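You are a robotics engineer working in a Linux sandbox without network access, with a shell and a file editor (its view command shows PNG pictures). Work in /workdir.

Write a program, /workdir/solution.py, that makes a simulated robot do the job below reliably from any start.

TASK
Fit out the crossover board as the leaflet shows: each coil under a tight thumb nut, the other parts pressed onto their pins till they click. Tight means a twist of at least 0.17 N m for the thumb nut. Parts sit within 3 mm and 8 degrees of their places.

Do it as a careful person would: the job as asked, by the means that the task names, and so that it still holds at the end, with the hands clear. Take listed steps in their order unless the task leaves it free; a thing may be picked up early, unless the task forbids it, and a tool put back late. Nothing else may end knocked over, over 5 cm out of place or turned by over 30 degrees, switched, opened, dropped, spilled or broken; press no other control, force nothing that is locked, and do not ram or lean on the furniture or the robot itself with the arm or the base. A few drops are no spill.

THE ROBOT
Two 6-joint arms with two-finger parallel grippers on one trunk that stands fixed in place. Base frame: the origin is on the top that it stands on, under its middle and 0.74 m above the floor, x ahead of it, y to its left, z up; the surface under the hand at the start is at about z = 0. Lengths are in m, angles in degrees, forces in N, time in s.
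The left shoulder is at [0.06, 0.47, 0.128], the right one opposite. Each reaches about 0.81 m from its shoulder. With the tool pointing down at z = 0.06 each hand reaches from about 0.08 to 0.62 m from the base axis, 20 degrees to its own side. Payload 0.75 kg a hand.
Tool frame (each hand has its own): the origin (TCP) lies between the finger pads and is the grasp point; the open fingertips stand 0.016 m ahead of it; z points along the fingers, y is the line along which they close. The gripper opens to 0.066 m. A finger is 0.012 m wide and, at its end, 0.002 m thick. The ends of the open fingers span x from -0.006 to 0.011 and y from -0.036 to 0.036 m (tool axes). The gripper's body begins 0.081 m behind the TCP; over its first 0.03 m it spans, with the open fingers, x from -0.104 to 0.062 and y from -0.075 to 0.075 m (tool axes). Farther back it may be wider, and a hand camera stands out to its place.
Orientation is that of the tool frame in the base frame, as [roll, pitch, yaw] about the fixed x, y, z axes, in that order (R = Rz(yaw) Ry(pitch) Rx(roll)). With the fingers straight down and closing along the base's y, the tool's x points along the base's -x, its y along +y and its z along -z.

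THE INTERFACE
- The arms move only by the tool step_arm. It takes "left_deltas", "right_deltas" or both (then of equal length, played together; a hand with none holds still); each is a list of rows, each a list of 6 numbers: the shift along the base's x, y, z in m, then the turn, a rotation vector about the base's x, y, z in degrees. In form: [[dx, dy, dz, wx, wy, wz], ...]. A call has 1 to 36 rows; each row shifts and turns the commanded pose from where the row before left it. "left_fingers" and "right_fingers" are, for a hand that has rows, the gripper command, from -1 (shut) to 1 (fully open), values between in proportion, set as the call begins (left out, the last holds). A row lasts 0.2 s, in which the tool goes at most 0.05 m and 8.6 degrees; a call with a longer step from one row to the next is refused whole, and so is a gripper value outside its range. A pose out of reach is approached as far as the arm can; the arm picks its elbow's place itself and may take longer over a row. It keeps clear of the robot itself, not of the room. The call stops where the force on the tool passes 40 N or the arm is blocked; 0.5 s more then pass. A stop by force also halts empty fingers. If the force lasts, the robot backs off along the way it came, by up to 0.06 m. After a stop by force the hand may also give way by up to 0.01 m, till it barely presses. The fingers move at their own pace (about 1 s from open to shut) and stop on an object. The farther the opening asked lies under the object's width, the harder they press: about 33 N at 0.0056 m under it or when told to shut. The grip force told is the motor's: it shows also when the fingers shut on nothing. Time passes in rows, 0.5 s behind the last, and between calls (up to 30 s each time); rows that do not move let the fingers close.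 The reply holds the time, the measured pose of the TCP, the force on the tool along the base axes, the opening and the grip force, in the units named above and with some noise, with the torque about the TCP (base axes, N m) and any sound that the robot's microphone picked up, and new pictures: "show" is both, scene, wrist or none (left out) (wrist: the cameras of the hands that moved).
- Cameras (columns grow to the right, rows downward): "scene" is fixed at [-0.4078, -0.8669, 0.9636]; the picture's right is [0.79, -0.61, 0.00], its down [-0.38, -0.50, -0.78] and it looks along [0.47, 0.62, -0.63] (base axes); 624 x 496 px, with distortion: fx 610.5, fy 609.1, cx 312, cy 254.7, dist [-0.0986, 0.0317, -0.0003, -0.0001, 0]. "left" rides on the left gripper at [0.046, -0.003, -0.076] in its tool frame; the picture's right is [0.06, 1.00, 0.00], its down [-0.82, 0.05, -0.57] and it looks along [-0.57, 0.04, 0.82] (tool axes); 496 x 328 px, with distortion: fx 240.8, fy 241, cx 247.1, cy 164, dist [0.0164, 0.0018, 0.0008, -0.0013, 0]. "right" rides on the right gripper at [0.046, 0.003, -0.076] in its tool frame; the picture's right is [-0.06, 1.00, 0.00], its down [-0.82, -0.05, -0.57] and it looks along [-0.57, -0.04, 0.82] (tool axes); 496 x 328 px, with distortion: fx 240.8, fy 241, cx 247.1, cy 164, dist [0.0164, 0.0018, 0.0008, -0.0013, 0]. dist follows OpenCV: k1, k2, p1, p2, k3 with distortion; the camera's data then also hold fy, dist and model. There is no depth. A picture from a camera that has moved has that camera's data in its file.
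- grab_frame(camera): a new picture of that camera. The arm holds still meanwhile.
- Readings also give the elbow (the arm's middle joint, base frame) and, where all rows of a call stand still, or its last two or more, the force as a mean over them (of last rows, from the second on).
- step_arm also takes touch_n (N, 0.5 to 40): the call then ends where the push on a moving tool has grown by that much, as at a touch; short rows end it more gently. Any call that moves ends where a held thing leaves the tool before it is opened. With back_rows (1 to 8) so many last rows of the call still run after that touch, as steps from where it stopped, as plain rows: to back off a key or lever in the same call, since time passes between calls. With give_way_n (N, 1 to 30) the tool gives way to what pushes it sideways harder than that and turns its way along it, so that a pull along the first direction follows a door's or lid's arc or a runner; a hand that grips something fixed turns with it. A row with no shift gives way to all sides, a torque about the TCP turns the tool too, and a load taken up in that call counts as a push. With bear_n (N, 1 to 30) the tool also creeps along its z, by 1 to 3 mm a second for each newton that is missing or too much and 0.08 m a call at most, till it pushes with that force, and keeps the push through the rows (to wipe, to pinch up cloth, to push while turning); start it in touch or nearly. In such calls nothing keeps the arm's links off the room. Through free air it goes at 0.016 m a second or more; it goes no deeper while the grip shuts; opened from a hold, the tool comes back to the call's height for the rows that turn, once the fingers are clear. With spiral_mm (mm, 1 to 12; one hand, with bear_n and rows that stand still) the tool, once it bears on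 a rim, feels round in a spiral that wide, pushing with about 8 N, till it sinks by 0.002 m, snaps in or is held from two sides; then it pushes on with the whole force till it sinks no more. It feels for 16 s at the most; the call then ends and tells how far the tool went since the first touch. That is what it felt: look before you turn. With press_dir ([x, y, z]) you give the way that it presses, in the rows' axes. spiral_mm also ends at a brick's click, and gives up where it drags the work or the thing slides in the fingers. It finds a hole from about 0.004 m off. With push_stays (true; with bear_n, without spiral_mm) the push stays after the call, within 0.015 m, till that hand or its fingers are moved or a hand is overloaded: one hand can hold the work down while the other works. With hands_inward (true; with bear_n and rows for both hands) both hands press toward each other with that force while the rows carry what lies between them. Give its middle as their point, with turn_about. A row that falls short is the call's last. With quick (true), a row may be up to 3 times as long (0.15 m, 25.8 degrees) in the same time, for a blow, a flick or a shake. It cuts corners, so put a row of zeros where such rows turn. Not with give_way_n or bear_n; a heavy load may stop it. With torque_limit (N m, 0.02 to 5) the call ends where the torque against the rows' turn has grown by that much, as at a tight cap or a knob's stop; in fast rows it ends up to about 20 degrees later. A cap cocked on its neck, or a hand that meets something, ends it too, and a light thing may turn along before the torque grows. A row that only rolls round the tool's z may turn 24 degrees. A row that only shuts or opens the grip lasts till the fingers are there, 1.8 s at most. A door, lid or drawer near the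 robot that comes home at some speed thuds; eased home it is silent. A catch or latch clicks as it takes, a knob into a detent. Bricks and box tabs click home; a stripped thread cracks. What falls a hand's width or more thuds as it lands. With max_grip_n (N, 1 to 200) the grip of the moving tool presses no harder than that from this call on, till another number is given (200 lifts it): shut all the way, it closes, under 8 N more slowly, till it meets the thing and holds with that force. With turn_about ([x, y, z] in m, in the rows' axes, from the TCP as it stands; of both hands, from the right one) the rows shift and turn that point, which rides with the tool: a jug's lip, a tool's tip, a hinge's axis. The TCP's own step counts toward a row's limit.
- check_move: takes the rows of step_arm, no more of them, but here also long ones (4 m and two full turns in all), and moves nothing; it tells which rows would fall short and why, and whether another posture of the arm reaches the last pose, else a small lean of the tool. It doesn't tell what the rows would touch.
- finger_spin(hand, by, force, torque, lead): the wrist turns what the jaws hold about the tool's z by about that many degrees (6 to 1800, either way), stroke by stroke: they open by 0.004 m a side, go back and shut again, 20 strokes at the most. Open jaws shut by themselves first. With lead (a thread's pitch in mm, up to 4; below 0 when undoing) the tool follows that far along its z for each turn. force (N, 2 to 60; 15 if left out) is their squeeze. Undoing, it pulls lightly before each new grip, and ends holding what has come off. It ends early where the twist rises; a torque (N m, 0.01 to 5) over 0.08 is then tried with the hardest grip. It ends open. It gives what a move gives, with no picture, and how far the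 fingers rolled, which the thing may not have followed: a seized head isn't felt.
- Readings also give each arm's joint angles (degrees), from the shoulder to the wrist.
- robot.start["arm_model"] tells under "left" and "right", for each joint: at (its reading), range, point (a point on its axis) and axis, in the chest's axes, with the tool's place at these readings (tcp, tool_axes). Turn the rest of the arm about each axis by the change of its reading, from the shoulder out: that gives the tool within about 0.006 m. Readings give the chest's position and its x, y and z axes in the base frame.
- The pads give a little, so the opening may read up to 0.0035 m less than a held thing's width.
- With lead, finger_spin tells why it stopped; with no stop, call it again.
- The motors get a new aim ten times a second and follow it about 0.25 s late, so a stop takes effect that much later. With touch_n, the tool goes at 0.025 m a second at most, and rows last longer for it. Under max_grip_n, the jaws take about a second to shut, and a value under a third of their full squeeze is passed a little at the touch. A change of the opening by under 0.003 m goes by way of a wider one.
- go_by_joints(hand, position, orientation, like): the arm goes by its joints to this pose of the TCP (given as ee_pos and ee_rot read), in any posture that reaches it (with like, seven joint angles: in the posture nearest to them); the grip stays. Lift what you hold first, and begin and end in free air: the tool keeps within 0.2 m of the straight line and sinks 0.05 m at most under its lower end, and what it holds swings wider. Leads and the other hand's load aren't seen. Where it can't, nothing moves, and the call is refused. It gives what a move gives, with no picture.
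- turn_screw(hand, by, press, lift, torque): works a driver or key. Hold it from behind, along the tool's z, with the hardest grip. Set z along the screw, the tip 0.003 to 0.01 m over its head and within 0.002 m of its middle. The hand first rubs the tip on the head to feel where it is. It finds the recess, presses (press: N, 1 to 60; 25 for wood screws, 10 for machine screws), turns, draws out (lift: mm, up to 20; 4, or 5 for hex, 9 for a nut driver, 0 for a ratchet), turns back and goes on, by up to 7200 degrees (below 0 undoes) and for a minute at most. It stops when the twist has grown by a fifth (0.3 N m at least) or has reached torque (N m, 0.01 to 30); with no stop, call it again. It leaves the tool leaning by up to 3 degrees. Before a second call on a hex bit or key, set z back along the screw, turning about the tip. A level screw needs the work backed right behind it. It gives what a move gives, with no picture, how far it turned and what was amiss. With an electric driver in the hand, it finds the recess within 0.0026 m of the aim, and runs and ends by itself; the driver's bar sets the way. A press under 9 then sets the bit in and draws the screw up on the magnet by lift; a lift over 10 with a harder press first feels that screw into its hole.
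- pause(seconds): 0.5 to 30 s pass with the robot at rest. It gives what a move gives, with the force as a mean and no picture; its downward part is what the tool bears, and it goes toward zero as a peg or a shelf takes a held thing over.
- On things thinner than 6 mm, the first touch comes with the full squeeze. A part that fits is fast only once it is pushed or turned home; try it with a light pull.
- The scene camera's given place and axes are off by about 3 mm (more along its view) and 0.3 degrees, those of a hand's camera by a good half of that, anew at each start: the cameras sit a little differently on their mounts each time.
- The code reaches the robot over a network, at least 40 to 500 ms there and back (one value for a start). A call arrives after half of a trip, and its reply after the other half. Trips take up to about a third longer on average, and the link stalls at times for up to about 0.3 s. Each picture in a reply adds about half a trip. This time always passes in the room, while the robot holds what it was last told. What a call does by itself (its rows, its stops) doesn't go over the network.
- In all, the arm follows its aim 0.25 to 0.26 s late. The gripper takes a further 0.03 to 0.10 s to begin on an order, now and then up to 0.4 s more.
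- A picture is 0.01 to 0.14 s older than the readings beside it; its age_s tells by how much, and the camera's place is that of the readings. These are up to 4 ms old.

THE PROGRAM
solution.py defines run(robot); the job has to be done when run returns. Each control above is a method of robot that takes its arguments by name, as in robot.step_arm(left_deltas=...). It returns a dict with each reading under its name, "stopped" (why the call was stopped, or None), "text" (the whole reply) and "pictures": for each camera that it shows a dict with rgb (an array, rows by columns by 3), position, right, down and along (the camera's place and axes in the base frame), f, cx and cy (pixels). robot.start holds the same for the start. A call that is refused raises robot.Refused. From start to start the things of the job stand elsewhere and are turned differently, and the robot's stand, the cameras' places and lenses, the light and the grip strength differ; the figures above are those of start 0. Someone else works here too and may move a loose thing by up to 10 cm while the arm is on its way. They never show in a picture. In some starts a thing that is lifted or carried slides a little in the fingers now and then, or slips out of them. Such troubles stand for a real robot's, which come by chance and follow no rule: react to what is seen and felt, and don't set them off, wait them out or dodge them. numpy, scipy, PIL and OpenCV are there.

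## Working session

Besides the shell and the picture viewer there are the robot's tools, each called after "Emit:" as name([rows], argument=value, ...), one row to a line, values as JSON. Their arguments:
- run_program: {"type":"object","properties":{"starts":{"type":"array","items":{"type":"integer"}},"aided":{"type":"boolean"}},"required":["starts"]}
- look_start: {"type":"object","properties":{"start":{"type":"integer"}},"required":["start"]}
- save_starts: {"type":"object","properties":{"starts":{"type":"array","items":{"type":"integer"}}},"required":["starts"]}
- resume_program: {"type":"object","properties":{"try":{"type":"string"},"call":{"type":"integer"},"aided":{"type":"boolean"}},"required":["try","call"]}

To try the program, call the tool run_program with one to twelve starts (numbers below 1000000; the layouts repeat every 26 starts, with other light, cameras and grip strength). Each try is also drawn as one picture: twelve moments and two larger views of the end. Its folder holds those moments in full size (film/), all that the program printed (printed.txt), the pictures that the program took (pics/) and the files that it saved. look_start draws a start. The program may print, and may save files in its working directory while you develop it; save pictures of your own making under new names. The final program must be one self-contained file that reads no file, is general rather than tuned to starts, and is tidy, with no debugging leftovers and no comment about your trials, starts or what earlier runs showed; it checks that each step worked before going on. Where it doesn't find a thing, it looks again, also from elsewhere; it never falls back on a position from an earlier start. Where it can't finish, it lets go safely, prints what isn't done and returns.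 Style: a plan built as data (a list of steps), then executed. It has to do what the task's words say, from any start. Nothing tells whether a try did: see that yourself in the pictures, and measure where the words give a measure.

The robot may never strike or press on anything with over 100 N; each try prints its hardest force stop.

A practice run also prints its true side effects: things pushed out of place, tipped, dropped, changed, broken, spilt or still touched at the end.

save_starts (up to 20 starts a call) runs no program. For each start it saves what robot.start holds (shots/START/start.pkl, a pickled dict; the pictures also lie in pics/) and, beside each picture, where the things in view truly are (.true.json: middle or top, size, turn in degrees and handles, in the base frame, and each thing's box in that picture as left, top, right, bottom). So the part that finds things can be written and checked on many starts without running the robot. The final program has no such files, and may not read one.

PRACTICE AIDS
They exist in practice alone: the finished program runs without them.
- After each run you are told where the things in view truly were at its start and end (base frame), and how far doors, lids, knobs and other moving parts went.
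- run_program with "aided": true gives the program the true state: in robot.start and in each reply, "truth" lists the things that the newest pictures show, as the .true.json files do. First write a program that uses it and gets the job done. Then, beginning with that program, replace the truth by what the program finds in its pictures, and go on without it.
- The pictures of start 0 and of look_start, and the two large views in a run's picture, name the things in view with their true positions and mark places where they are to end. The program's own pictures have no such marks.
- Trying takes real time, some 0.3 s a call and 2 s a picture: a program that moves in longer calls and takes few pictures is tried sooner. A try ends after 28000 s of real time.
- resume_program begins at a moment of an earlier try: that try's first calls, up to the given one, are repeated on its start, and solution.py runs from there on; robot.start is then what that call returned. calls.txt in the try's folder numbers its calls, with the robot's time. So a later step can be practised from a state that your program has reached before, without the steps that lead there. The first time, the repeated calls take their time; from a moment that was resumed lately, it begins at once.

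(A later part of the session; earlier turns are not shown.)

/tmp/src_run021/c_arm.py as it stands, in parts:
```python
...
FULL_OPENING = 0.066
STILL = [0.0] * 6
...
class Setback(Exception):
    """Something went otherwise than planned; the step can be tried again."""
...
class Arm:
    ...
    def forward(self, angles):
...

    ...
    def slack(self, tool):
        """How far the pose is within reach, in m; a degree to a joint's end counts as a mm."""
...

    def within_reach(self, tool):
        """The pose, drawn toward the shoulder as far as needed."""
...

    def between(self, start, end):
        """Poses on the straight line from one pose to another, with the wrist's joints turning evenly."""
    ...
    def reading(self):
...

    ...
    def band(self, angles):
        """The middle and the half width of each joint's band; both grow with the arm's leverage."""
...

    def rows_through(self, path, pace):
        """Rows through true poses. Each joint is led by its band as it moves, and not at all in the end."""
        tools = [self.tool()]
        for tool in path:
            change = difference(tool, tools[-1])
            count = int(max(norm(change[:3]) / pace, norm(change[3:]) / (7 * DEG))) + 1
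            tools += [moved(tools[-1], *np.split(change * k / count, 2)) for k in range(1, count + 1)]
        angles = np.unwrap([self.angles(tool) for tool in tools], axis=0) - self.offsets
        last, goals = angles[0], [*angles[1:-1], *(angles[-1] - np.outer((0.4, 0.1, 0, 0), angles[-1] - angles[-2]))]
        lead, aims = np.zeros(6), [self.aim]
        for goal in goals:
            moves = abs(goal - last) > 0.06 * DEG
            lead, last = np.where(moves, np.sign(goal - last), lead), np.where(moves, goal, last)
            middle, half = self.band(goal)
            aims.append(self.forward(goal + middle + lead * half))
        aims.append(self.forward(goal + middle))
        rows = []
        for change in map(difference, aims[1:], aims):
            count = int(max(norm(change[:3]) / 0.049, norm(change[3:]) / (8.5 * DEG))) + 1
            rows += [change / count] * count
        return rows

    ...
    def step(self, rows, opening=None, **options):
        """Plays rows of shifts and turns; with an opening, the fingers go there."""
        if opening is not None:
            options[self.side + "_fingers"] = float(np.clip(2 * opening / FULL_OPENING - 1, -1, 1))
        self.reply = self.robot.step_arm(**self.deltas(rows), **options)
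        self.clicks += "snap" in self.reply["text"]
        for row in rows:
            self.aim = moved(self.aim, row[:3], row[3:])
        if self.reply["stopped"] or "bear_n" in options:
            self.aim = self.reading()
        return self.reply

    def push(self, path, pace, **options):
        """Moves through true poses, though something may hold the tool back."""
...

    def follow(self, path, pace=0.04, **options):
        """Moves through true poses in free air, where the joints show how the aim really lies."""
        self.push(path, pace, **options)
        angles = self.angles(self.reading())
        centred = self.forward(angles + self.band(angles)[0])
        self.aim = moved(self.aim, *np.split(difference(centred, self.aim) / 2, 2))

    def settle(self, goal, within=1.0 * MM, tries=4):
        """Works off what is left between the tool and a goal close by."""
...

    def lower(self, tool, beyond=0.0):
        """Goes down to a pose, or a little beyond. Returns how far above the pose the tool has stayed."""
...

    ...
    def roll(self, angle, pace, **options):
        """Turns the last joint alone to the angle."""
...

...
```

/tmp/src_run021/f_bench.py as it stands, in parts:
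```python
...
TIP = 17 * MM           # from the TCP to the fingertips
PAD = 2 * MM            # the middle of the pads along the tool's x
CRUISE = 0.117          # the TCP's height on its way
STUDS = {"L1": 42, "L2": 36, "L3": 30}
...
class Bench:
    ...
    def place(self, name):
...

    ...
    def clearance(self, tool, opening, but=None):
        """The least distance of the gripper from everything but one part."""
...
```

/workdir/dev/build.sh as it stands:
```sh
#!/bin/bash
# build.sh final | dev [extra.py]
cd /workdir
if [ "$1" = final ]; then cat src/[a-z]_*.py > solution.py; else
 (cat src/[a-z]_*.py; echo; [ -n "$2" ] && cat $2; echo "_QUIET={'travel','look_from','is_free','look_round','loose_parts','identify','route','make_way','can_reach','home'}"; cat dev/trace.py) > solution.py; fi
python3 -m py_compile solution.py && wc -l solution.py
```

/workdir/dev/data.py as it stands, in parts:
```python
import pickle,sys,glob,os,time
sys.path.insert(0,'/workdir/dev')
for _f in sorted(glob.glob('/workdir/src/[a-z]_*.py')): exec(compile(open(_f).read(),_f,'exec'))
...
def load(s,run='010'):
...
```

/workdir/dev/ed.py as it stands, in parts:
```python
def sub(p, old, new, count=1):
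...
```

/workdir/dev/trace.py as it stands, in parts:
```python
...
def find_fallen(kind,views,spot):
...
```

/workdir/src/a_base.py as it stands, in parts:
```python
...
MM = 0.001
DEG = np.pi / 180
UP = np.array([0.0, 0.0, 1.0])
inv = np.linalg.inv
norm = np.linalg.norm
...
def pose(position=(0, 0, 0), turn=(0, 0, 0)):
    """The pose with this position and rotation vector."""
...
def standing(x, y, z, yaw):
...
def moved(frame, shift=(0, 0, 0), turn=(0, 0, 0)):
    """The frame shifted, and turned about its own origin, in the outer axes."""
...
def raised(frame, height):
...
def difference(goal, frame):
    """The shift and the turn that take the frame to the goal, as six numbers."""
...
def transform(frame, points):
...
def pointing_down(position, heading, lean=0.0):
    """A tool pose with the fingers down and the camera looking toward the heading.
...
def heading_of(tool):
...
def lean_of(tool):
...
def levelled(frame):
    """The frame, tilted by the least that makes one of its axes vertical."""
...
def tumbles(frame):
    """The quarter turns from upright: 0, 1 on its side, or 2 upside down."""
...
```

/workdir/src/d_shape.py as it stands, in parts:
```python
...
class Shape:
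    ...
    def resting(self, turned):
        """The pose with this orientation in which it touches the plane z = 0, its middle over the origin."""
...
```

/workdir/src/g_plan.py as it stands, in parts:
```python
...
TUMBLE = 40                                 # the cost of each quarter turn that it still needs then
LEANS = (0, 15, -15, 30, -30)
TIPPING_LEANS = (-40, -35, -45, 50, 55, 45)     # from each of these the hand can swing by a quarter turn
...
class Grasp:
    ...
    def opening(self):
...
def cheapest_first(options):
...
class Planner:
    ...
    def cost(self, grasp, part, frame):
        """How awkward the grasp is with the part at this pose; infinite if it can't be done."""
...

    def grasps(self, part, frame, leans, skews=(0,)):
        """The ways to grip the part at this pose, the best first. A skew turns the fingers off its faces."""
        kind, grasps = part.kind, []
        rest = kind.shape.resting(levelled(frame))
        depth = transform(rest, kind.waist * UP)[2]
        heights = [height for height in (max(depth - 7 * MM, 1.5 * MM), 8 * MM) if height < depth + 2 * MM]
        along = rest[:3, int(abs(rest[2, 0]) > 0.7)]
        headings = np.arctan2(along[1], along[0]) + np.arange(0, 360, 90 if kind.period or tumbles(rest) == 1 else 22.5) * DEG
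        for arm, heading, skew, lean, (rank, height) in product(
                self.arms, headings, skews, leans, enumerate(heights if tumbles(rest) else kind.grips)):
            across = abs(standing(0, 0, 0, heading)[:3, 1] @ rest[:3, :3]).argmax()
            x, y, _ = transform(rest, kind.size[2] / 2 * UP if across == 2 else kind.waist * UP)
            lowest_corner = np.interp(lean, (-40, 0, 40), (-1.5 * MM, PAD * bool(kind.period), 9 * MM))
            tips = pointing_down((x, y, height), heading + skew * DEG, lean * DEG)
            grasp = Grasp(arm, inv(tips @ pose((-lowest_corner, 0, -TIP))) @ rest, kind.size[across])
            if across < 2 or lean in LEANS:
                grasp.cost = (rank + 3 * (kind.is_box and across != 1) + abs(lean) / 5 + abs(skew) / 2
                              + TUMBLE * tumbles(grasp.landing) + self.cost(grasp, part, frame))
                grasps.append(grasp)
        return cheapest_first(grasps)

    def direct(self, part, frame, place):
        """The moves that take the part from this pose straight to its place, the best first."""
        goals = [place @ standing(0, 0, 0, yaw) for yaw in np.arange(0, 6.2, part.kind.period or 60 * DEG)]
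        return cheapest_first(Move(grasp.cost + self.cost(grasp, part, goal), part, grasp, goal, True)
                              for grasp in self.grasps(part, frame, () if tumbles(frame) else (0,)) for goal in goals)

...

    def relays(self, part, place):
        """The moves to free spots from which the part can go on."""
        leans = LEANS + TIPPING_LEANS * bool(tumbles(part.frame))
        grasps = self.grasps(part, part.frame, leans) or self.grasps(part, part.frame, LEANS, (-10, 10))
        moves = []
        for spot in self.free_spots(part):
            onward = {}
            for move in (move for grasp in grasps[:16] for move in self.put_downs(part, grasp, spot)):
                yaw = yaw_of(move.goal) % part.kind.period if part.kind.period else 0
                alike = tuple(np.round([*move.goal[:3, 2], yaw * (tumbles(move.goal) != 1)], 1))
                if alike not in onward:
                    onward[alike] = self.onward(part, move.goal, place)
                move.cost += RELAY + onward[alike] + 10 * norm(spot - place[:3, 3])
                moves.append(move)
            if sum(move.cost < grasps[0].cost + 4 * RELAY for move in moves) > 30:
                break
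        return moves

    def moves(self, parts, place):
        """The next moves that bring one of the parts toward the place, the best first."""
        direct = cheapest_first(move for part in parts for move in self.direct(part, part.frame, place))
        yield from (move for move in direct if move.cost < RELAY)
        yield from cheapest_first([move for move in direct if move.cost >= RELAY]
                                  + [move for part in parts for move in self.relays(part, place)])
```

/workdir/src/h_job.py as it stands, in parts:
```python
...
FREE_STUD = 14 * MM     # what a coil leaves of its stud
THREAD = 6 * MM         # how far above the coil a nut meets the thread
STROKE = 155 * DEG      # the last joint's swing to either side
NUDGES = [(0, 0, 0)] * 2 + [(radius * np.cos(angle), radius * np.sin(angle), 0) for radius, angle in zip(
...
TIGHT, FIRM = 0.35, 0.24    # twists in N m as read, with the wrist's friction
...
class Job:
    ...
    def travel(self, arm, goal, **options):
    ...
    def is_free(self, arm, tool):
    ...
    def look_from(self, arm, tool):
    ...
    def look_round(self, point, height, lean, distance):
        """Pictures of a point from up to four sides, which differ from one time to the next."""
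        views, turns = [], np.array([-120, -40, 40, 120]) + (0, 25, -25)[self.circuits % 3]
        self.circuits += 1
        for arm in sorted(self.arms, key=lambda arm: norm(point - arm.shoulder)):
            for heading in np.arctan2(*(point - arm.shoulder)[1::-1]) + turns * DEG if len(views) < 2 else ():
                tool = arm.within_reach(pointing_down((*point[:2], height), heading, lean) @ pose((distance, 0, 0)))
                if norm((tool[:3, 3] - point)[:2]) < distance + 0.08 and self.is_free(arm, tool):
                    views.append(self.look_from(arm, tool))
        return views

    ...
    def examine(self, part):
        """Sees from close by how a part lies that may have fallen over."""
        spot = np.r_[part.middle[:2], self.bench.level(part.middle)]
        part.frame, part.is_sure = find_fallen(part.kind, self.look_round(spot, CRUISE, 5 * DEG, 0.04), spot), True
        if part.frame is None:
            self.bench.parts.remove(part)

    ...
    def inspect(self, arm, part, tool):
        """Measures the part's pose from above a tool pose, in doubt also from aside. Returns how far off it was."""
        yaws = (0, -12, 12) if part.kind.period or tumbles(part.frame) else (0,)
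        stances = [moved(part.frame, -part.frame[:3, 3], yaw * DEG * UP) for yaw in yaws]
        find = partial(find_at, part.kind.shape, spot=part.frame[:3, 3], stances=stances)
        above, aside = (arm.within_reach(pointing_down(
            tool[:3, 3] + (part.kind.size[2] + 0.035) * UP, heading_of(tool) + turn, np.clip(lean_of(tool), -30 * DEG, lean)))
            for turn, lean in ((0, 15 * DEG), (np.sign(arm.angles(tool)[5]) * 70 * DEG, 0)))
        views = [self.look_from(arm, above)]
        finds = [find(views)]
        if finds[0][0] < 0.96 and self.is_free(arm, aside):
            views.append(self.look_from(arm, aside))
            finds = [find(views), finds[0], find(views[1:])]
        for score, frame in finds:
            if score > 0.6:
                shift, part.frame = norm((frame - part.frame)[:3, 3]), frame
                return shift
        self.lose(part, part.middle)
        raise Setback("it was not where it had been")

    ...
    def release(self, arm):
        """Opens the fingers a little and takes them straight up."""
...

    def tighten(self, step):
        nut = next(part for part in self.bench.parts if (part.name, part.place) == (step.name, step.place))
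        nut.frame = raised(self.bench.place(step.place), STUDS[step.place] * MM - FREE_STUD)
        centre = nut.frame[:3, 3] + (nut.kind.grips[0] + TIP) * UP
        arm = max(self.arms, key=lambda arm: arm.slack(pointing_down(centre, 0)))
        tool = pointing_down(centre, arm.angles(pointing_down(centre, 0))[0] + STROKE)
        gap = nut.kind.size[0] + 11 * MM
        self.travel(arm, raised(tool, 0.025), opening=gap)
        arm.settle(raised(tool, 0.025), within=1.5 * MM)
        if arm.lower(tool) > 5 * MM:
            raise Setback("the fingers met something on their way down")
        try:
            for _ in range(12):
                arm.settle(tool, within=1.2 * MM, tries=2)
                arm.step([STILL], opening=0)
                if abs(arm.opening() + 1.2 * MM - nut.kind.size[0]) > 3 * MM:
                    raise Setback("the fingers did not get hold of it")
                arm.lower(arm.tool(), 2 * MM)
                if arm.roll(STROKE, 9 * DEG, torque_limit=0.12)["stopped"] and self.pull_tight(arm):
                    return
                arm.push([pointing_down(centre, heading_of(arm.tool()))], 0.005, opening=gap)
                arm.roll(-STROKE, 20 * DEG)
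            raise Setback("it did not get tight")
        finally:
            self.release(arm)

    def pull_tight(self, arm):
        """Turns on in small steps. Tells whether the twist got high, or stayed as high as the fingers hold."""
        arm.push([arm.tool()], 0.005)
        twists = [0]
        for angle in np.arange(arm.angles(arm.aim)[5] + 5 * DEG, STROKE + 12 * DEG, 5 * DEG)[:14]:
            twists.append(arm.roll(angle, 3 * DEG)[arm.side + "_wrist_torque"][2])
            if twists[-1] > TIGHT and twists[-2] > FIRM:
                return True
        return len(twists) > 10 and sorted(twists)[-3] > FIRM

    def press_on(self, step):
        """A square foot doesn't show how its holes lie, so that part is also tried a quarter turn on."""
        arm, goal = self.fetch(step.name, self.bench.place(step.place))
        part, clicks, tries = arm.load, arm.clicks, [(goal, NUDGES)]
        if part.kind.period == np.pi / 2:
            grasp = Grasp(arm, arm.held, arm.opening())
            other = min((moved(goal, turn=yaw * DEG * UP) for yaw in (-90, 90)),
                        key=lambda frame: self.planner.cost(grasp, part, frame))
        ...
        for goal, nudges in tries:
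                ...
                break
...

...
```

```bash
cd /workdir; cp -r src /tmp/src_run023; cat dev/ed.py; cat > /tmp/e1.py <<'E'
import sys; sys.path.insert(0,'/workdir/dev')
from ed import *
A='/workdir/src/c_arm.py'; G='/workdir/src/g_plan.py'; H='/workdir/src/h_job.py'
sub(A,'''        if self.reply["stopped"] or "bear_n" in options:
            self.aim = self.reading()
''','''        if "bear_n" in options:
            self.aim = self.reading()
        elif self.reply["stopped"]:
            self.aim = self.centred()
''')
sub(A,'''        angles = self.angles(self.reading())
        centred = self.forward(angles + self.band(angles)[0])
        self.aim = moved(self.aim, *np.split(difference(centred, self.aim) / 2, 2))
''','''        self.aim = moved(self.aim, *np.split(difference(self.centred(), self.aim) / 2, 2))
''')
sub(A,'''    def rows_through(self''','''    def centred(self):
        """The aim at which the joints stand in the middle of their bands."""
        angles = self.angles(self.reading())
        return self.forward(angles + self.band(angles)[0])

    def rows_through(self''')
between(G,'    def grasps(self','    def direct(','''    def grasps(self, part, frame, leans, corners=False):
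        """The ways to grip the part at this pose, on its faces or across its corners, the best first."""
        kind, grasps = part.kind, []
        rest = kind.shape.resting(levelled(frame))
        depth = transform(rest, kind.waist * UP)[2]
        heights = [height for height in (max(depth - 7 * MM, 1.5 * MM), 8 * MM) if height < depth + 2 * MM]
        along = rest[:3, int(abs(rest[2, 0]) > 0.7)]
        turns = np.arange(0, 360, 90 if kind.period or tumbles(rest) == 1 else 22.5) * DEG
        if corners:
            turns = [np.arctan2(x, y) for x, y in kind.size[:2] * [(1, 1), (1, -1), (-1, 1), (-1, -1)]]
        for arm, turn, lean, (rank, height) in product(
                self.arms, turns, leans, enumerate(heights if tumbles(rest) else kind.grips)):
            heading = np.arctan2(along[1], along[0]) + turn
            across = abs(standing(0, 0, 0, heading)[:3, 1] @ rest[:3, :3]).argmax()
            x, y, _ = transform(rest, kind.size[2] / 2 * UP if across == 2 else kind.waist * UP)
            lowest_corner = np.interp(lean, (-40, 0, 40), (-1.5 * MM, PAD * bool(kind.period), 9 * MM))
            tool = pointing_down((x, y, height), heading, lean * DEG) @ pose((-lowest_corner, 0, -TIP))
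            width = norm(kind.size[:2]) - 1 * MM if corners and kind.is_box else kind.size[across]
            grasp = Grasp(arm, inv(tool) @ rest, width)
            if across < 2 or lean in LEANS:
                grasp.cost = (rank + 3 * (kind.is_box and across != 1) + abs(lean) / 5
                              + TUMBLE * tumbles(grasp.landing) + self.cost(grasp, part, frame))
                grasps.append(grasp)
        return cheapest_first(grasps)

''')
sub(G,'''    def relays(self, part, place):
        """The moves to free spots from which the part can go on."""
        leans = LEANS + TIPPING_LEANS * bool(tumbles(part.frame))
        grasps = self.grasps(part, part.frame, leans) or self.grasps(part, part.frame, LEANS, (-10, 10))
''','''    def relays(self, part, place, corners=False):
        """The moves to free spots from which the part can go on."""
        grasps = self.grasps(part, part.frame, LEANS + TIPPING_LEANS * bool(tumbles(part.frame)), corners)
''')
sub(G,'''                                  + [move for part in parts for move in self.relays(part, place)])
''','''                                  + [move for part in parts for move in self.relays(part, place)])
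        yield from cheapest_first(move for part in parts if tumbles(part.frame) != 1
                                  for move in self.relays(part, place, corners=True))
''')
sub(H,'''                tool = arm.within_reach(pointing_down((*point[:2], height), heading, lean) @ pose((distance, 0, 0)))
                if norm((tool[:3, 3] - point)[:2]) < distance + 0.08 and self.is_free(arm, tool):
                    views.append(self.look_from(arm, tool))
''','''                for back in (distance, distance + 0.06):
                    tool = arm.within_reach(pointing_down((*point[:2], height), heading, lean) @ pose((back, 0, 0)))
                    if norm((tool[:3, 3] - point)[:2]) < distance + 0.08 and self.is_free(arm, tool):
                        views.append(self.look_from(arm, tool))
                        break
''')
sub(H,'''        part.frame, part.is_sure = find_fallen(part.kind, self.look_round(spot, CRUISE, 5 * DEG, 0.04), spot), True
''','''        views = self.look_round(spot, CRUISE, 5 * DEG, 0.04)
        part.frame, part.is_sure = find_fallen(part.kind, views, spot) if views else part.frame, True
''')
sub(H,'''        above, aside = (arm.within_reach(pointing_down(
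            tool[:3, 3] + (part.kind.size[2] + 0.035) * UP, heading_of(tool) + turn, np.clip(lean_of(tool), -30 * DEG, lean)))
            for turn, lean in ((0, 15 * DEG), (np.sign(arm.angles(tool)[5]) * 70 * DEG, 0)))
        views = [self.look_from(arm, above)]
''','''        rise = (part.kind.size[2] + 0.035) * UP
        above, aside = (arm.within_reach(pointing_down(
            tool[:3, 3] + rise, heading_of(tool) + turn, np.clip(lean_of(tool), -30 * DEG, lean)))
            for turn, lean in ((0, 15 * DEG), (np.sign(arm.angles(tool)[5]) * 70 * DEG, 0)))
        above = max(above, tool @ pose(-rise), key=lambda place: min(self.bench.clearance(place, FULL_OPENING), 0.01))
        views = [self.look_from(arm, above)]
''')
between(H,'    def tighten(self','    def press_on(','''    def tighten(self, step):
        """Runs the nut down stroke by stroke. It is pulled tight once it has stopped two strokes in a row."""
        nut = next(part for part in self.bench.parts if (part.name, part.place) == (step.name, step.place))
        seat = self.bench.place(step.place)[2, 3] + STUDS[step.place] * MM - FREE_STUD
        centre, gap = nut.frame[:3, 3] + (nut.kind.grips[0] + TIP) * UP, nut.kind.size[0] + 11 * MM
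        arm = max(self.arms, key=lambda arm: arm.slack(pointing_down(centre, 0)))
        tool = pointing_down(centre, arm.angles(pointing_down(centre, 0))[0] + STROKE)
        self.travel(arm, raised(tool, 0.025), opening=gap)
        arm.settle(raised(tool, 0.025), within=1.5 * MM)
        if arm.lower(tool) > 5 * MM:
            raise Setback("the fingers met something on their way down")
        stops, twists = 0, []
        try:
            for _ in range(16):
                arm.settle(tool, within=1.2 * MM, tries=2)
                arm.step([STILL], opening=0)
                if abs(arm.opening() + 1.2 * MM - nut.kind.size[0]) > 3 * MM:
                    raise Setback("the fingers did not get hold of it")
                arm.lower(arm.tool(), 2 * MM)
                stops = stops + 1 if arm.roll(STROKE, 9 * DEG, torque_limit=0.12)["stopped"] else 0
                if stops > 1 and self.pull_tight(arm, twists):
                    return
                sunk = min(PITCH * (arm.angles(arm.tool())[5] + STROKE) / (2 * np.pi), nut.frame[2, 3] - seat)
                nut.frame, tool = raised(nut.frame, -sunk), raised(tool, -sunk)
                arm.push([pointing_down(tool[:3, 3], heading_of(arm.tool()))], 0.005, opening=gap)
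                arm.roll(-STROKE, 20 * DEG)
            raise Setback("it did not get tight")
        finally:
            self.release(arm)

    def pull_tight(self, arm, twists):
        """Turns on in small steps and adds to the twists felt, till the fingers begin to roll off the nut.

        Tells whether the twist got high, or has often been as high as the fingers hold.
        """
        start = arm.tool()
        for angle in np.arange(arm.angles(start)[5] + 5 * DEG, STROKE, 5 * DEG)[:14]:
            twists.append(arm.roll(angle, 3 * DEG)[arm.side + "_wrist_torque"][2])
            if twists[-1] > TIGHT and sum(twist > FIRM for twist in twists) > 2:
                return True
            if norm((arm.tool() - start)[:3, 3]) > 2.5 * MM:
                break
        return sum(twist > FIRM for twist in twists) > 8

''')
sub(H,'''STROKE = 155''','''PITCH = 1 * MM
STROKE = 155''')
E
python3 /tmp/e1.py; cd dev; export OMP_NUM_THREADS=1; python3 t_plan.py up 19 24 & python3 t_mock.py 19 | tail -5; wait
```

```text
def sub(p, old, new, count=1):
    p='/workdir/src/'+p; s=open(p).read(); assert old in s, (p, old); open(p,'w').write(s.replace(old,new,count))
def between(p, a, b, new):
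    p='/workdir/src/'+p; s=open(p).read(); i=s.index(a); j=s.index(b,i) if b else len(s); open(p,'w').write(s[:i]+new+s[j:])
19 L1:l0 L2:l0 L3:l0 L1:l1 L2:l2 L3:l9 R1:r2 R2:r29>r1 C2:r10>l0 C1:r11>l1 C4:r0 C3:r2 F1:r0 IN:r12>l2 OUT:r3 16s
24 L1:l0 L2:l4 L3:r0 L1:l1 L2:l15>r2 L3:l15>r1 R1:r1 R2:- C2:r1 C1:r12>l2 C4:r0 C3:r1 F1:NONE(room -2, [ 0.27 -0.21]) IN:r2 OUT:r4 14s
press on the yellow capacitor at C3 True 254
press on the tweeter fuse at F1 True 269
press on the terminal strip at IN True 298
press on the terminal strip at OUT True 312
withdraw the hands True 315Traceback (most recent call last):
  File "/tmp/e1.py", line 4, in <module>
    sub(A,'''        if self.reply["stopped"] or "bear_n" in options:
    ~~~^^^^^^^^^^^^^^^^^^^^^^^^^^^^^^^^^^^^^^^^^^^^^^^^^^^^^^^^^^^^^^
                self.aim = self.reading()
                ^^^^^^^^^^^^^^^^^^^^^^^^^
    ...<3 lines>...
                self.aim = self.centred()
                ^^^^^^^^^^^^^^^^^^^^^^^^^
    ''')
    ^^^^
  File "/workdir/dev/ed.py", line 2, in sub
    p='/workdir/src/'+p; s=open(p).read(); assert old in s, (p, old); open(p,'w').write(s.replace(old,new,count))
                           ~~~~^^^
FileNotFoundError: [Errno 2] No such file or directory: '/workdir/src//workdir/src/c_arm.py'
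```

```bash
cd /workdir; sed -i "s#'/workdir/src/\([a-z_]*.py\)'#'\1'#g" /tmp/e1.py; python3 /tmp/e1.py; cd dev; export OMP_NUM_THREADS=1; python3 t_plan.py up 19 24 & python3 t_mock.py 19 | tail -22; wait; cat t_mock.py; python3 - <<'E'
import pickle,numpy as np
d=pickle.load(open('/tmp/none_24_F1_twe.pkl','rb')); print(d['board'][:3,3]); 
for p in d['parts']: print(p[0],p[1][:3,3].round(3),p[2])
E
```

```text
19 L1:l0 L2:l0 L3:l0 L1:l1 L2:l2 L3:l9 R1:r2 R2:r25/-30>r0 C2:r10>l0 C1:r11>l1 C4:r0 C3:r2 F1:r0 IN:r12>l2 OUT:r3 16s
24 L1:l0 L2:l4 L3:r0 L1:l1 L2:l15>r2 L3:l15>r1 R1:r1 R2:- C2:r1 C1:r12>l2 C4:r0 C3:r1 F1:NONE(room -2, [ 0.27 -0.21]) IN:r2 OUT:r4 14s
To tighten the thumb nut at L2: it did not get tight
tighten the thumb nut at L2 False 1449
slide on the thumb nut at L3 True 1464
To tighten the thumb nut at L3: it did not get tight
To tighten the thumb nut at L3: it did not get tight
To tighten the thumb nut at L3: it did not get tight
To tighten the thumb nut at L3: it did not get tight
To tighten the thumb nut at L3: it did not get tight
To tighten the thumb nut at L3: it did not get tight
To tighten the thumb nut at L3: it did not get tight
To tighten the thumb nut at L3: it did not get tight
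tighten the thumb nut at L3 False 2150
press on the cement resistor at R1 True 2166
press on the cement resistor at R2 True 2194
press on the black capacitor at C2 True 2222
press on the blue capacitor at C1 True 2251
press on the red capacitor at C4 True 2267
press on the yellow capacitor at C3 True 2282
press on the tweeter fuse at F1 True 2297
press on the terminal strip at IN True 2326
press on the terminal strip at OUT True 2340
withdraw the hands True 2343
# smoke test: kinematic mock with true state instead of vision
import faulthandler; faulthandler.dump_traceback_later(60,exit=True)
from data import *
import json
s=int(sys.argv[1]); R0=fake(s); T={}
for cam in ('scene','left','right'):
    for t in json.load(open(f'/workdir/shots/{s}/pics/000_{cam}.true.json'))['things']: T[(t['name'],tuple(t['centre']))]=t
class R:
    start=R0.start
    class Refused(Exception): pass
    def __init__(s): s.r=dict(R0.start); s.r.update(text='',stopped=None); s.n=0
    def check_move(s,**k): return dict(text='')
    def grab_frame(s,camera): return R0.start
    def step_arm(s,**k):
        for a in job.arms:
            rows=k.get(a.side+'_deltas')
            if rows is None: continue
            assert 1<=len(rows)<=36
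            f=a.aim
            for r in rows: f=moved(f,r[:3],np.radians(r[3:]))
            an=a.angles(f); f=a.forward(an-a.band(an)[0])
            s.r=dict(s.r); s.r[a.side+'_ee_pos']=f[:3,3]; s.r[a.side+'_ee_rot']=Rotation.from_matrix(f[:3,:3]).as_euler('xyz',degrees=True)
            g=k.get(a.side+'_fingers')
            if g is not None: s.r[a.side+'_grip_width']=(g+1)/2*0.066 if g>-1 else s.r[a.side+'_grip_width']-0.0122
            s.r['text']='snap' if 'bear_n' in k else ''; s.r['stopped']='x' if 'torque_limit' in k else None; s.r[a.side+'_wrist_torque']=[0,0,0.4]
        s.n+=1; return s.r
job=Job(R()); b=job.bench
scene=View(R.start['pictures']['scene'])
b.set_board(search_board(scene,standing(0.3,0,BOARD_TOP,-90*DEG),0.2,np.arange(-30,31,3)*DEG,3*MM))
for t in T.values():
    if t['name'] in KINDS: b.parts.append(Part(t['name'],true_frame(t)))
def find_at(shape,views,spot,stances,loose=False): return 0.9,pose(spot)@stances[0]
def fit_print(view,*a,**k): return view.camera,0,None
import data; data.find_at=find_at; data.fit_print=fit_print
for st in PLAN[2:]:
    if st.name not in [p.name for p in b.parts]+['hands']: continue
    try: print(st,job.attempt(st),job.robot.n,flush=True)
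    except StopIteration: pass
[ 0.318 -0.045  0.022]
large coil [0.36  0.063 0.022] L1
medium coil [ 0.36  -0.013  0.022] L2
small coil [ 0.36  -0.077  0.022] L3
thumb nut [ 0.36  -0.013  0.05 ] L2
thumb nut [0.36  0.063 0.056] L1
thumb nut [ 0.36  -0.077  0.044] L3
blue capacitor [0.298 0.07  0.022] C1
black capacitor [0.298 0.017 0.022] C2
yellow capacitor [ 0.298 -0.04   0.022] C3
red capacitor [ 0.298 -0.097  0.022] C4
tweeter fuse [ 0.27 -0.21  0.  ] None
cement resistor [ 0.36  -0.125  0.022] R1
terminal strip [ 0.354 -0.513  0.   ] None
terminal strip [ 0.454 -0.057  0.   ] None
```

```bash
cd /workdir/dev; sed -i 's/            for r in rows: f=moved(f,r\[:3\],np.radians(r\[3:\]))/            for r in rows[:2 if "torque_limit" in k else 99]: f=moved(f,r[:3],np.radians(r[3:]))/' t_mock.py; OMP_NUM_THREADS=1 python3 t_mock.py 19 | tail -22; ./build.sh dev
```

```text
slide on the large coil at L1 True 16
slide on the medium coil at L2 True 31
slide on the small coil at L3 True 46
slide on the thumb nut at L1 True 61
tighten the thumb nut at L1 True 76
slide on the thumb nut at L2 True 91
tighten the thumb nut at L2 True 107
slide on the thumb nut at L3 True 122
tighten the thumb nut at L3 True 137
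press on the cement resistor at R1 True 153
press on the cement resistor at R2 True 181
press on the black capacitor at C2 True 209
press on the blue capacitor at C1 True 238
press on the red capacitor at C4 True 254
press on the yellow capacitor at C3 True 269
press on the tweeter fuse at F1 True 284
press on the terminal strip at IN True 313
press on the terminal strip at OUT True 327
withdraw the hands True 330
1699 solution.py
```

Emit:
run_program(starts=[45,50,33,40,28,31], aided=true)

```text
start 45: the program ran to its end; ended at 1932 s after 775 calls; force stops 0; side effects: none; picture: runs/025_start45/film.png
truly, at the start (base frame, m): large coil middle [0.085, 0.261, 0.014], turned 170.0 degrees; medium coil middle [0.359, 0.352, 0.011], turned 61.0 degrees; small coil middle [0.416, 0.279, 0.008], turned 152.0 degrees; thumb nut middle [0.156, 0.163, 0.007], turned 39.0 degrees; thumb nut middle [0.225, 0.401, 0.007], turned -73.0 degrees; thumb nut middle [0.275, 0.47, 0.007], turned 110.0 degrees; blue capacitor middle [0.238, -0.202, 0.024], turned -163.0 degrees; black capacitor middle [0.243, -0.293, 0.018], turned -79.0 degrees; yellow capacitor middle [0.417, -0.13, 0.014], turned -144.0 degrees; red capacitor middle [0.12, -0.051, 0.012], turned -91.0 degrees; tweeter fuse middle [0.365, -0.226, 0.012], turned -178.0 degrees; cement resistor middle [-0.006, -0.074, 0.017], turned 2.0 degrees; cement resistor middle [0.07, -0.312, 0.017], turned 87.0 degrees; terminal strip middle [0.303, -0.171, 0.01], turned 27.0 degrees; terminal strip middle [0.167, -0.367, 0.01], turned 99.0 degrees; leaflet middle [0.568, -0.008, 0.133], turned -91.0 degrees
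truly, at the end (base frame, m): large coil middle [0.312, 0.157, 0.036], turned -159.0 degrees; medium coil middle [0.311, 0.082, 0.033], turned 34.0 degrees; small coil middle [0.311, 0.018, 0.03], turned 118.0 degrees; thumb nut middle [0.312, 0.082, 0.05], turned -11.0 degrees; thumb nut middle [0.312, 0.158, 0.056], turned -121.0 degrees; thumb nut middle [0.312, 0.018, 0.044], turned 21.0 degrees; blue capacitor middle [0.25, 0.165, 0.046], turned -92.0 degrees; black capacitor middle [0.25, 0.112, 0.04], turned 91.0 degrees; yellow capacitor middle [0.25, 0.055, 0.036], turned -90.0 degrees; red capacitor middle [0.25, -0.002, 0.034], turned -90.0 degrees; tweeter fuse middle [0.25, -0.06, 0.034], turned -90.0 degrees; cement resistor middle [0.312, -0.074, 0.039], turned 90.0 degrees; cement resistor middle [0.312, -0.03, 0.039], turned 90.0 degrees; terminal strip middle [0.204, 0.125, 0.032], turned 90.0 degrees; terminal strip middle [0.204, -0.025, 0.032], turned 90.0 degrees
To slide on the thumb nut at L1: the fingers did not get hold of it
The board is fitted out.

start 50: the program ran to its end; ended at 1540 s after 678 calls; force stops 0; side effects: none; picture: runs/025_start50/film.png
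truly, at the start (base frame, m): large coil middle [0.243, 0.378, 0.014], turned 137.0 degrees; medium coil middle [0.358, 0.313, 0.011], turned 100.0 degrees; small coil middle [0.16, 0.004, 0.008], turned -79.0 degrees; thumb nut middle [0.472, 0.412, 0.007], turned 102.0 degrees; thumb nut middle [0.455, 0.228, 0.007], turned -173.0 degrees; thumb nut middle [0.242, 0.495, 0.007], turned 138.0 degrees; blue capacitor middle [0.088, -0.213, 0.024], turned 74.0 degrees; black capacitor middle [0.094, -0.085, 0.018], turned 156.0 degrees; yellow capacitor middle [0.173, -0.122, 0.014], turned 157.0 degrees; red capacitor middle [0.291, -0.35, 0.012], turned 47.0 degrees; tweeter fuse middle [0.27, -0.21, 0.012], turned 119.0 degrees; cement resistor middle [0.235, -0.234, 0.017], turned -78.0 degrees; cement resistor middle [0.096, -0.328, 0.017], turned -175.0 degrees; terminal strip middle [0.355, -0.513, 0.01], turned -7.0 degrees; terminal strip middle [0.454, -0.057, 0.01], turned -79.0 degrees; leaflet middle [0.612, -0.104, 0.133], turned -93.0 degrees
truly, at the end (base frame, m): large coil middle [0.362, 0.107, 0.036], turned 110.0 degrees; medium coil middle [0.362, 0.031, 0.033], turned 70.0 degrees; small coil middle [0.361, -0.032, 0.03], turned -112.0 degrees; thumb nut middle [0.362, 0.108, 0.056], turned 17.0 degrees; thumb nut middle [0.362, 0.032, 0.05], turned 121.0 degrees; thumb nut middle [0.362, -0.032, 0.044], turned -175.0 degrees; blue capacitor middle [0.3, 0.115, 0.046], turned 90.0 degrees; black capacitor middle [0.3, 0.062, 0.04], turned 86.0 degrees; yellow capacitor middle [0.3, 0.005, 0.036], turned 90.0 degrees; red capacitor middle [0.3, -0.052, 0.034], turned 91.0 degrees; tweeter fuse middle [0.3, -0.11, 0.034], turned 90.0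 degrees; cement resistor middle [0.362, -0.08, 0.039], turned -90.0 degrees; cement resistor middle [0.362, -0.124, 0.039], turned -90.0 degrees; terminal strip middle [0.254, 0.075, 0.032], turned 90.0 degrees; terminal strip middle [0.254, -0.075, 0.032], turned -90.0 degrees; leaflet middle [0.612, -0.104, 0.133], turned -93.0 degrees
To press on the black capacitor at C2: it was not where it had been
The board is fitted out.

start 33: the program ran to its end; ended at 1686 s after 771 calls; force stops 0; side effects: none; picture: runs/025_start33/film.png
truly, at the start (base frame, m): large coil middle [0.132, -0.058, 0.014], turned 51.0 degrees; medium coil middle [0.135, 0.301, 0.011], turned -145.0 degrees; small coil middle [0.28, 0.358, 0.008], turned -59.0 degrees; thumb nut middle [0.333, 0.213, 0.007], turned 178.0 degrees; thumb nut middle [0.478, 0.241, 0.007], turned -133.0 degrees; thumb nut middle [0.198, 0.454, 0.007], turned -94.0 degrees; blue capacitor middle [0.477, -0.134, 0.024], turned -144.0 degrees; black capacitor middle [0.184, -0.204, 0.018], turned 111.0 degrees; yellow capacitor middle [0.322, -0.249, 0.014], turned 65.0 degrees; red capacitor middle [0.47, 0.025, 0.012], turned 115.0 degrees; tweeter fuse middle [0.333, -0.301, 0.012], turned 27.0 degrees; cement resistor middle [0.235, -0.186, 0.017], turned 154.0 degrees; cement resistor middle [0.484, -0.299, 0.017], turned 123.0 degrees; terminal strip middle [0.151, -0.141, 0.01], turned -101.0 degrees; terminal strip middle [0.072, -0.206, 0.01], turned -37.0 degrees; leaflet middle [0.62, -0.077, 0.133], turned -87.0 degrees
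truly, at the end (base frame, m): large coil middle [0.362, 0.107, 0.036], turned 83.0 degrees; medium coil middle [0.362, 0.031, 0.033], turned -113.0 degrees; small coil middle [0.363, -0.032, 0.03], turned -89.0 degrees; thumb nut middle [0.362, 0.108, 0.056], turned 124.0 degrees; thumb nut middle [0.362, 0.032, 0.05], turned 130.0 degrees; thumb nut middle [0.362, -0.032, 0.044], turned -145.0 degrees; blue capacitor middle [0.3, 0.115, 0.046], turned -90.0 degrees; black capacitor middle [0.3, 0.062, 0.04], turned -90.0 degrees; yellow capacitor middle [0.3, 0.005, 0.036], turned 90.0 degrees; red capacitor middle [0.3, -0.052, 0.034], turned 90.0 degrees; tweeter fuse middle [0.3, -0.11, 0.034], turned 90.0 degrees; cement resistor middle [0.362, -0.124, 0.039], turned 90.0 degrees; cement resistor middle [0.362, -0.08, 0.039], turned -90.0 degrees; terminal strip middle [0.254, 0.075, 0.032], turned -90.0 degrees; terminal strip middle [0.254, -0.075, 0.032], turned -90.0 degrees; screw block middle [0.24, 0.815, 0.009], turned -90.0 degrees
To slide on the thumb nut at L2: it was not where it had been
The board is fitted out.

start 40: the program ran to its end; ended at 1494 s after 647 calls; force stops 0; side effects: none; picture: runs/025_start40/film.png
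truly, at the start (base frame, m): large coil middle [0.105, 0.03, 0.014], turned 174.0 degrees; medium coil middle [0.4, 0.289, 0.011], turned -66.0 degrees; small coil middle [0.175, 0.194, 0.008], turned 112.0 degrees; thumb nut middle [0.282, 0.226, 0.007], turned 117.0 degrees; thumb nut middle [0.319, 0.285, 0.007], turned -97.0 degrees; thumb nut middle [0.399, 0.351, 0.007], turned -51.0 degrees; blue capacitor middle [0.137, -0.095, 0.024], turned -179.0 degrees; black capacitor middle [0.428, -0.44, 0.018], turned 26.0 degrees; yellow capacitor middle [0.39, -0.331, 0.014], turned 15.0 degrees; red capacitor middle [0.145, -0.187, 0.012], turned -85.0 degrees; tweeter fuse middle [0.225, -0.292, 0.012], turned -157.0 degrees; cement resistor middle [0.293, -0.452, 0.017], turned -106.0 degrees; cement resistor middle [0.355, -0.259, 0.017], turned 136.0 degrees; terminal strip middle [0.424, -0.247, 0.01], turned -38.0 degrees; terminal strip middle [0.442, -0.192, 0.01], turned -81.0 degrees; leaflet middle [0.589, 0.039, 0.133], turned -86.0 degrees
truly, at the end (base frame, m): large coil middle [0.361, 0.108, 0.036], turned 142.0 degrees; medium coil middle [0.363, 0.031, 0.033], turned -97.0 degrees; small coil middle [0.363, -0.031, 0.03], turned 80.0 degrees; thumb nut middle [0.362, 0.032, 0.05], turned 0.0 degrees; thumb nut middle [0.362, -0.032, 0.044], turned -164.0 degrees; thumb nut middle [0.362, 0.108, 0.056], turned -142.0 degrees; blue capacitor middle [0.3, 0.115, 0.046], turned -90.0 degrees; black capacitor middle [0.3, 0.062, 0.04], turned 89.0 degrees; yellow capacitor middle [0.3, 0.005, 0.036], turned 90.0 degrees; red capacitor middle [0.3, -0.052, 0.034], turned -90.0 degrees; tweeter fuse middle [0.3, -0.11, 0.034], turned -90.0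 degrees; cement resistor middle [0.362, -0.08, 0.039], turned -90.0 degrees; cement resistor middle [0.362, -0.124, 0.039], turned -90.0 degrees; terminal strip middle [0.254, -0.075, 0.032], turned 90.0 degrees; terminal strip middle [0.254, 0.075, 0.032], turned -90.0 degrees
The board is fitted out.

start 28: the program ran to its end; ended at 1780 s after 744 calls; force stops 0; side effects: none; picture: runs/025_start28/film.png
truly, at the start (base frame, m): large coil middle [0.464, 0.031, 0.014], turned 85.0 degrees; medium coil middle [0.429, 0.286, 0.011], turned -11.0 degrees; small coil middle [0.225, 0.309, 0.008], turned 136.0 degrees; thumb nut middle [0.444, 0.446, 0.007], turned 132.0 degrees; thumb nut middle [0.361, 0.23, 0.007], turned -90.0 degrees; thumb nut middle [0.453, 0.126, 0.007], turned 62.0 degrees; blue capacitor middle [0.505, -0.381, 0.024], turned -35.0 degrees; black capacitor middle [0.42, -0.25, 0.018], turned 55.0 degrees; yellow capacitor middle [0.347, -0.28, 0.014], turned -61.0 degrees; red capacitor middle [0.366, -0.209, 0.012], turned -164.0 degrees; tweeter fuse middle [0.54, -0.267, 0.012], turned 1.0 degrees; cement resistor middle [0.493, -0.102, 0.017], turned -149.0 degrees; cement resistor middle [0.498, -0.143, 0.017], turned -168.0 degrees; terminal strip middle [0.305, -0.403, 0.01], turned 2.0 degrees; terminal strip middle [0.206, -0.493, 0.01], turned -32.0 degrees; leaflet middle [0.627, 0.02, 0.133], turned -89.0 degrees
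truly, at the end (base frame, m): large coil middle [0.362, 0.109, 0.036], turned 76.0 degrees; medium coil middle [0.362, 0.031, 0.033], turned -39.0 degrees; small coil middle [0.362, -0.031, 0.03], turned 112.0 degrees; thumb nut middle [0.362, -0.032, 0.044], turned 22.0 degrees; thumb nut middle [0.362, 0.032, 0.05], turned -166.0 degrees; thumb nut middle [0.362, 0.108, 0.056], turned -39.0 degrees; blue capacitor middle [0.3, 0.115, 0.046], turned -90.0 degrees; black capacitor middle [0.3, 0.062, 0.04], turned 89.0 degrees; yellow capacitor middle [0.3, 0.005, 0.036], turned -90.0 degrees; red capacitor middle [0.3, -0.052, 0.034], turned -90.0 degrees; tweeter fuse middle [0.3, -0.11, 0.034], turned 90.0 degrees; cement resistor middle [0.362, -0.08, 0.039], turned -90.0 degrees; cement resistor middle [0.362, -0.124, 0.039], turned 90.0 degrees; terminal strip middle [0.254, 0.075, 0.032], turned 90.0 degrees; terminal strip middle [0.254, -0.075, 0.032], turned 90.0 degrees; screw block middle [0.24, 0.815, 0.009], turned -90.0 degrees
To slide on the large coil at L1: stopped in row 8 (left hand): the held thing left the tool; the commanded pose is now the measured one
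The board is fitted out.

start 31: the program ran to its end; ended at 1803 s after 785 calls; force stops 0; side effects: none; picture: runs/025_start31/film.png
truly, at the start (base frame, m): large coil middle [0.168, 0.107, 0.014], turned -6.0 degrees; medium coil middle [0.469, 0.35, 0.011], turned 17.0 degrees; small coil middle [0.536, 0.321, 0.008], turned 151.0 degrees; thumb nut middle [0.464, 0.121, 0.007], turned -86.0 degrees; thumb nut middle [0.441, 0.214, 0.007], turned -157.0 degrees; thumb nut middle [0.412, 0.448, 0.007], turned 96.0 degrees; blue capacitor middle [0.111, -0.093, 0.024], turned 18.0 degrees; black capacitor middle [0.157, -0.057, 0.018], turned 72.0 degrees; yellow capacitor middle [0.426, -0.284, 0.014], turned 15.0 degrees; red capacitor middle [0.254, -0.382, 0.012], turned 154.0 degrees; tweeter fuse middle [0.31, -0.476, 0.012], turned -160.0 degrees; cement resistor middle [0.143, -0.349, 0.017], turned -151.0 degrees; cement resistor middle [0.291, -0.234, 0.017], turned -99.0 degrees; terminal strip middle [0.174, -0.108, 0.01], turned -81.0 degrees; terminal strip middle [0.461, -0.17, 0.01], turned 170.0 degrees; leaflet middle [0.623, 0.001, 0.133], turned -90.0 degrees
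truly, at the end (base frame, m): large coil middle [0.362, 0.108, 0.036], turned -7.0 degrees; medium coil middle [0.362, 0.031, 0.033], turned -12.0 degrees; small coil middle [0.362, -0.031, 0.03], turned 13.0 degrees; thumb nut middle [0.362, 0.032, 0.05], turned -140.0 degrees; thumb nut middle [0.362, -0.032, 0.044], turned 145.0 degrees; thumb nut middle [0.362, 0.108, 0.056], turned 52.0 degrees; blue capacitor middle [0.3, 0.115, 0.046], turned 89.0 degrees; black capacitor middle [0.3, 0.062, 0.04], turned 90.0 degrees; yellow capacitor middle [0.3, 0.005, 0.036], turned 90.0 degrees; red capacitor middle [0.3, -0.052, 0.034], turned -90.0 degrees; tweeter fuse middle [0.3, -0.11, 0.034], turned -90.0 degrees; cement resistor middle [0.362, -0.124, 0.039], turned -90.0 degrees; cement resistor middle [0.362, -0.08, 0.039], turned -90.0 degrees; terminal strip middle [0.254, 0.075, 0.032], turned -89.0 degrees; terminal strip middle [0.254, -0.075, 0.032], turned -90.0 degrees; screw block middle [0.24, 0.815, 0.009], turned -90.0 degrees
To slide on the large coil at L1: the fingers did not get hold of it
To slide on the small coil at L3: stopped in row 8 (left hand): the held thing left the tool; the commanded pose is now the measured one
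The board is fitted out.
```

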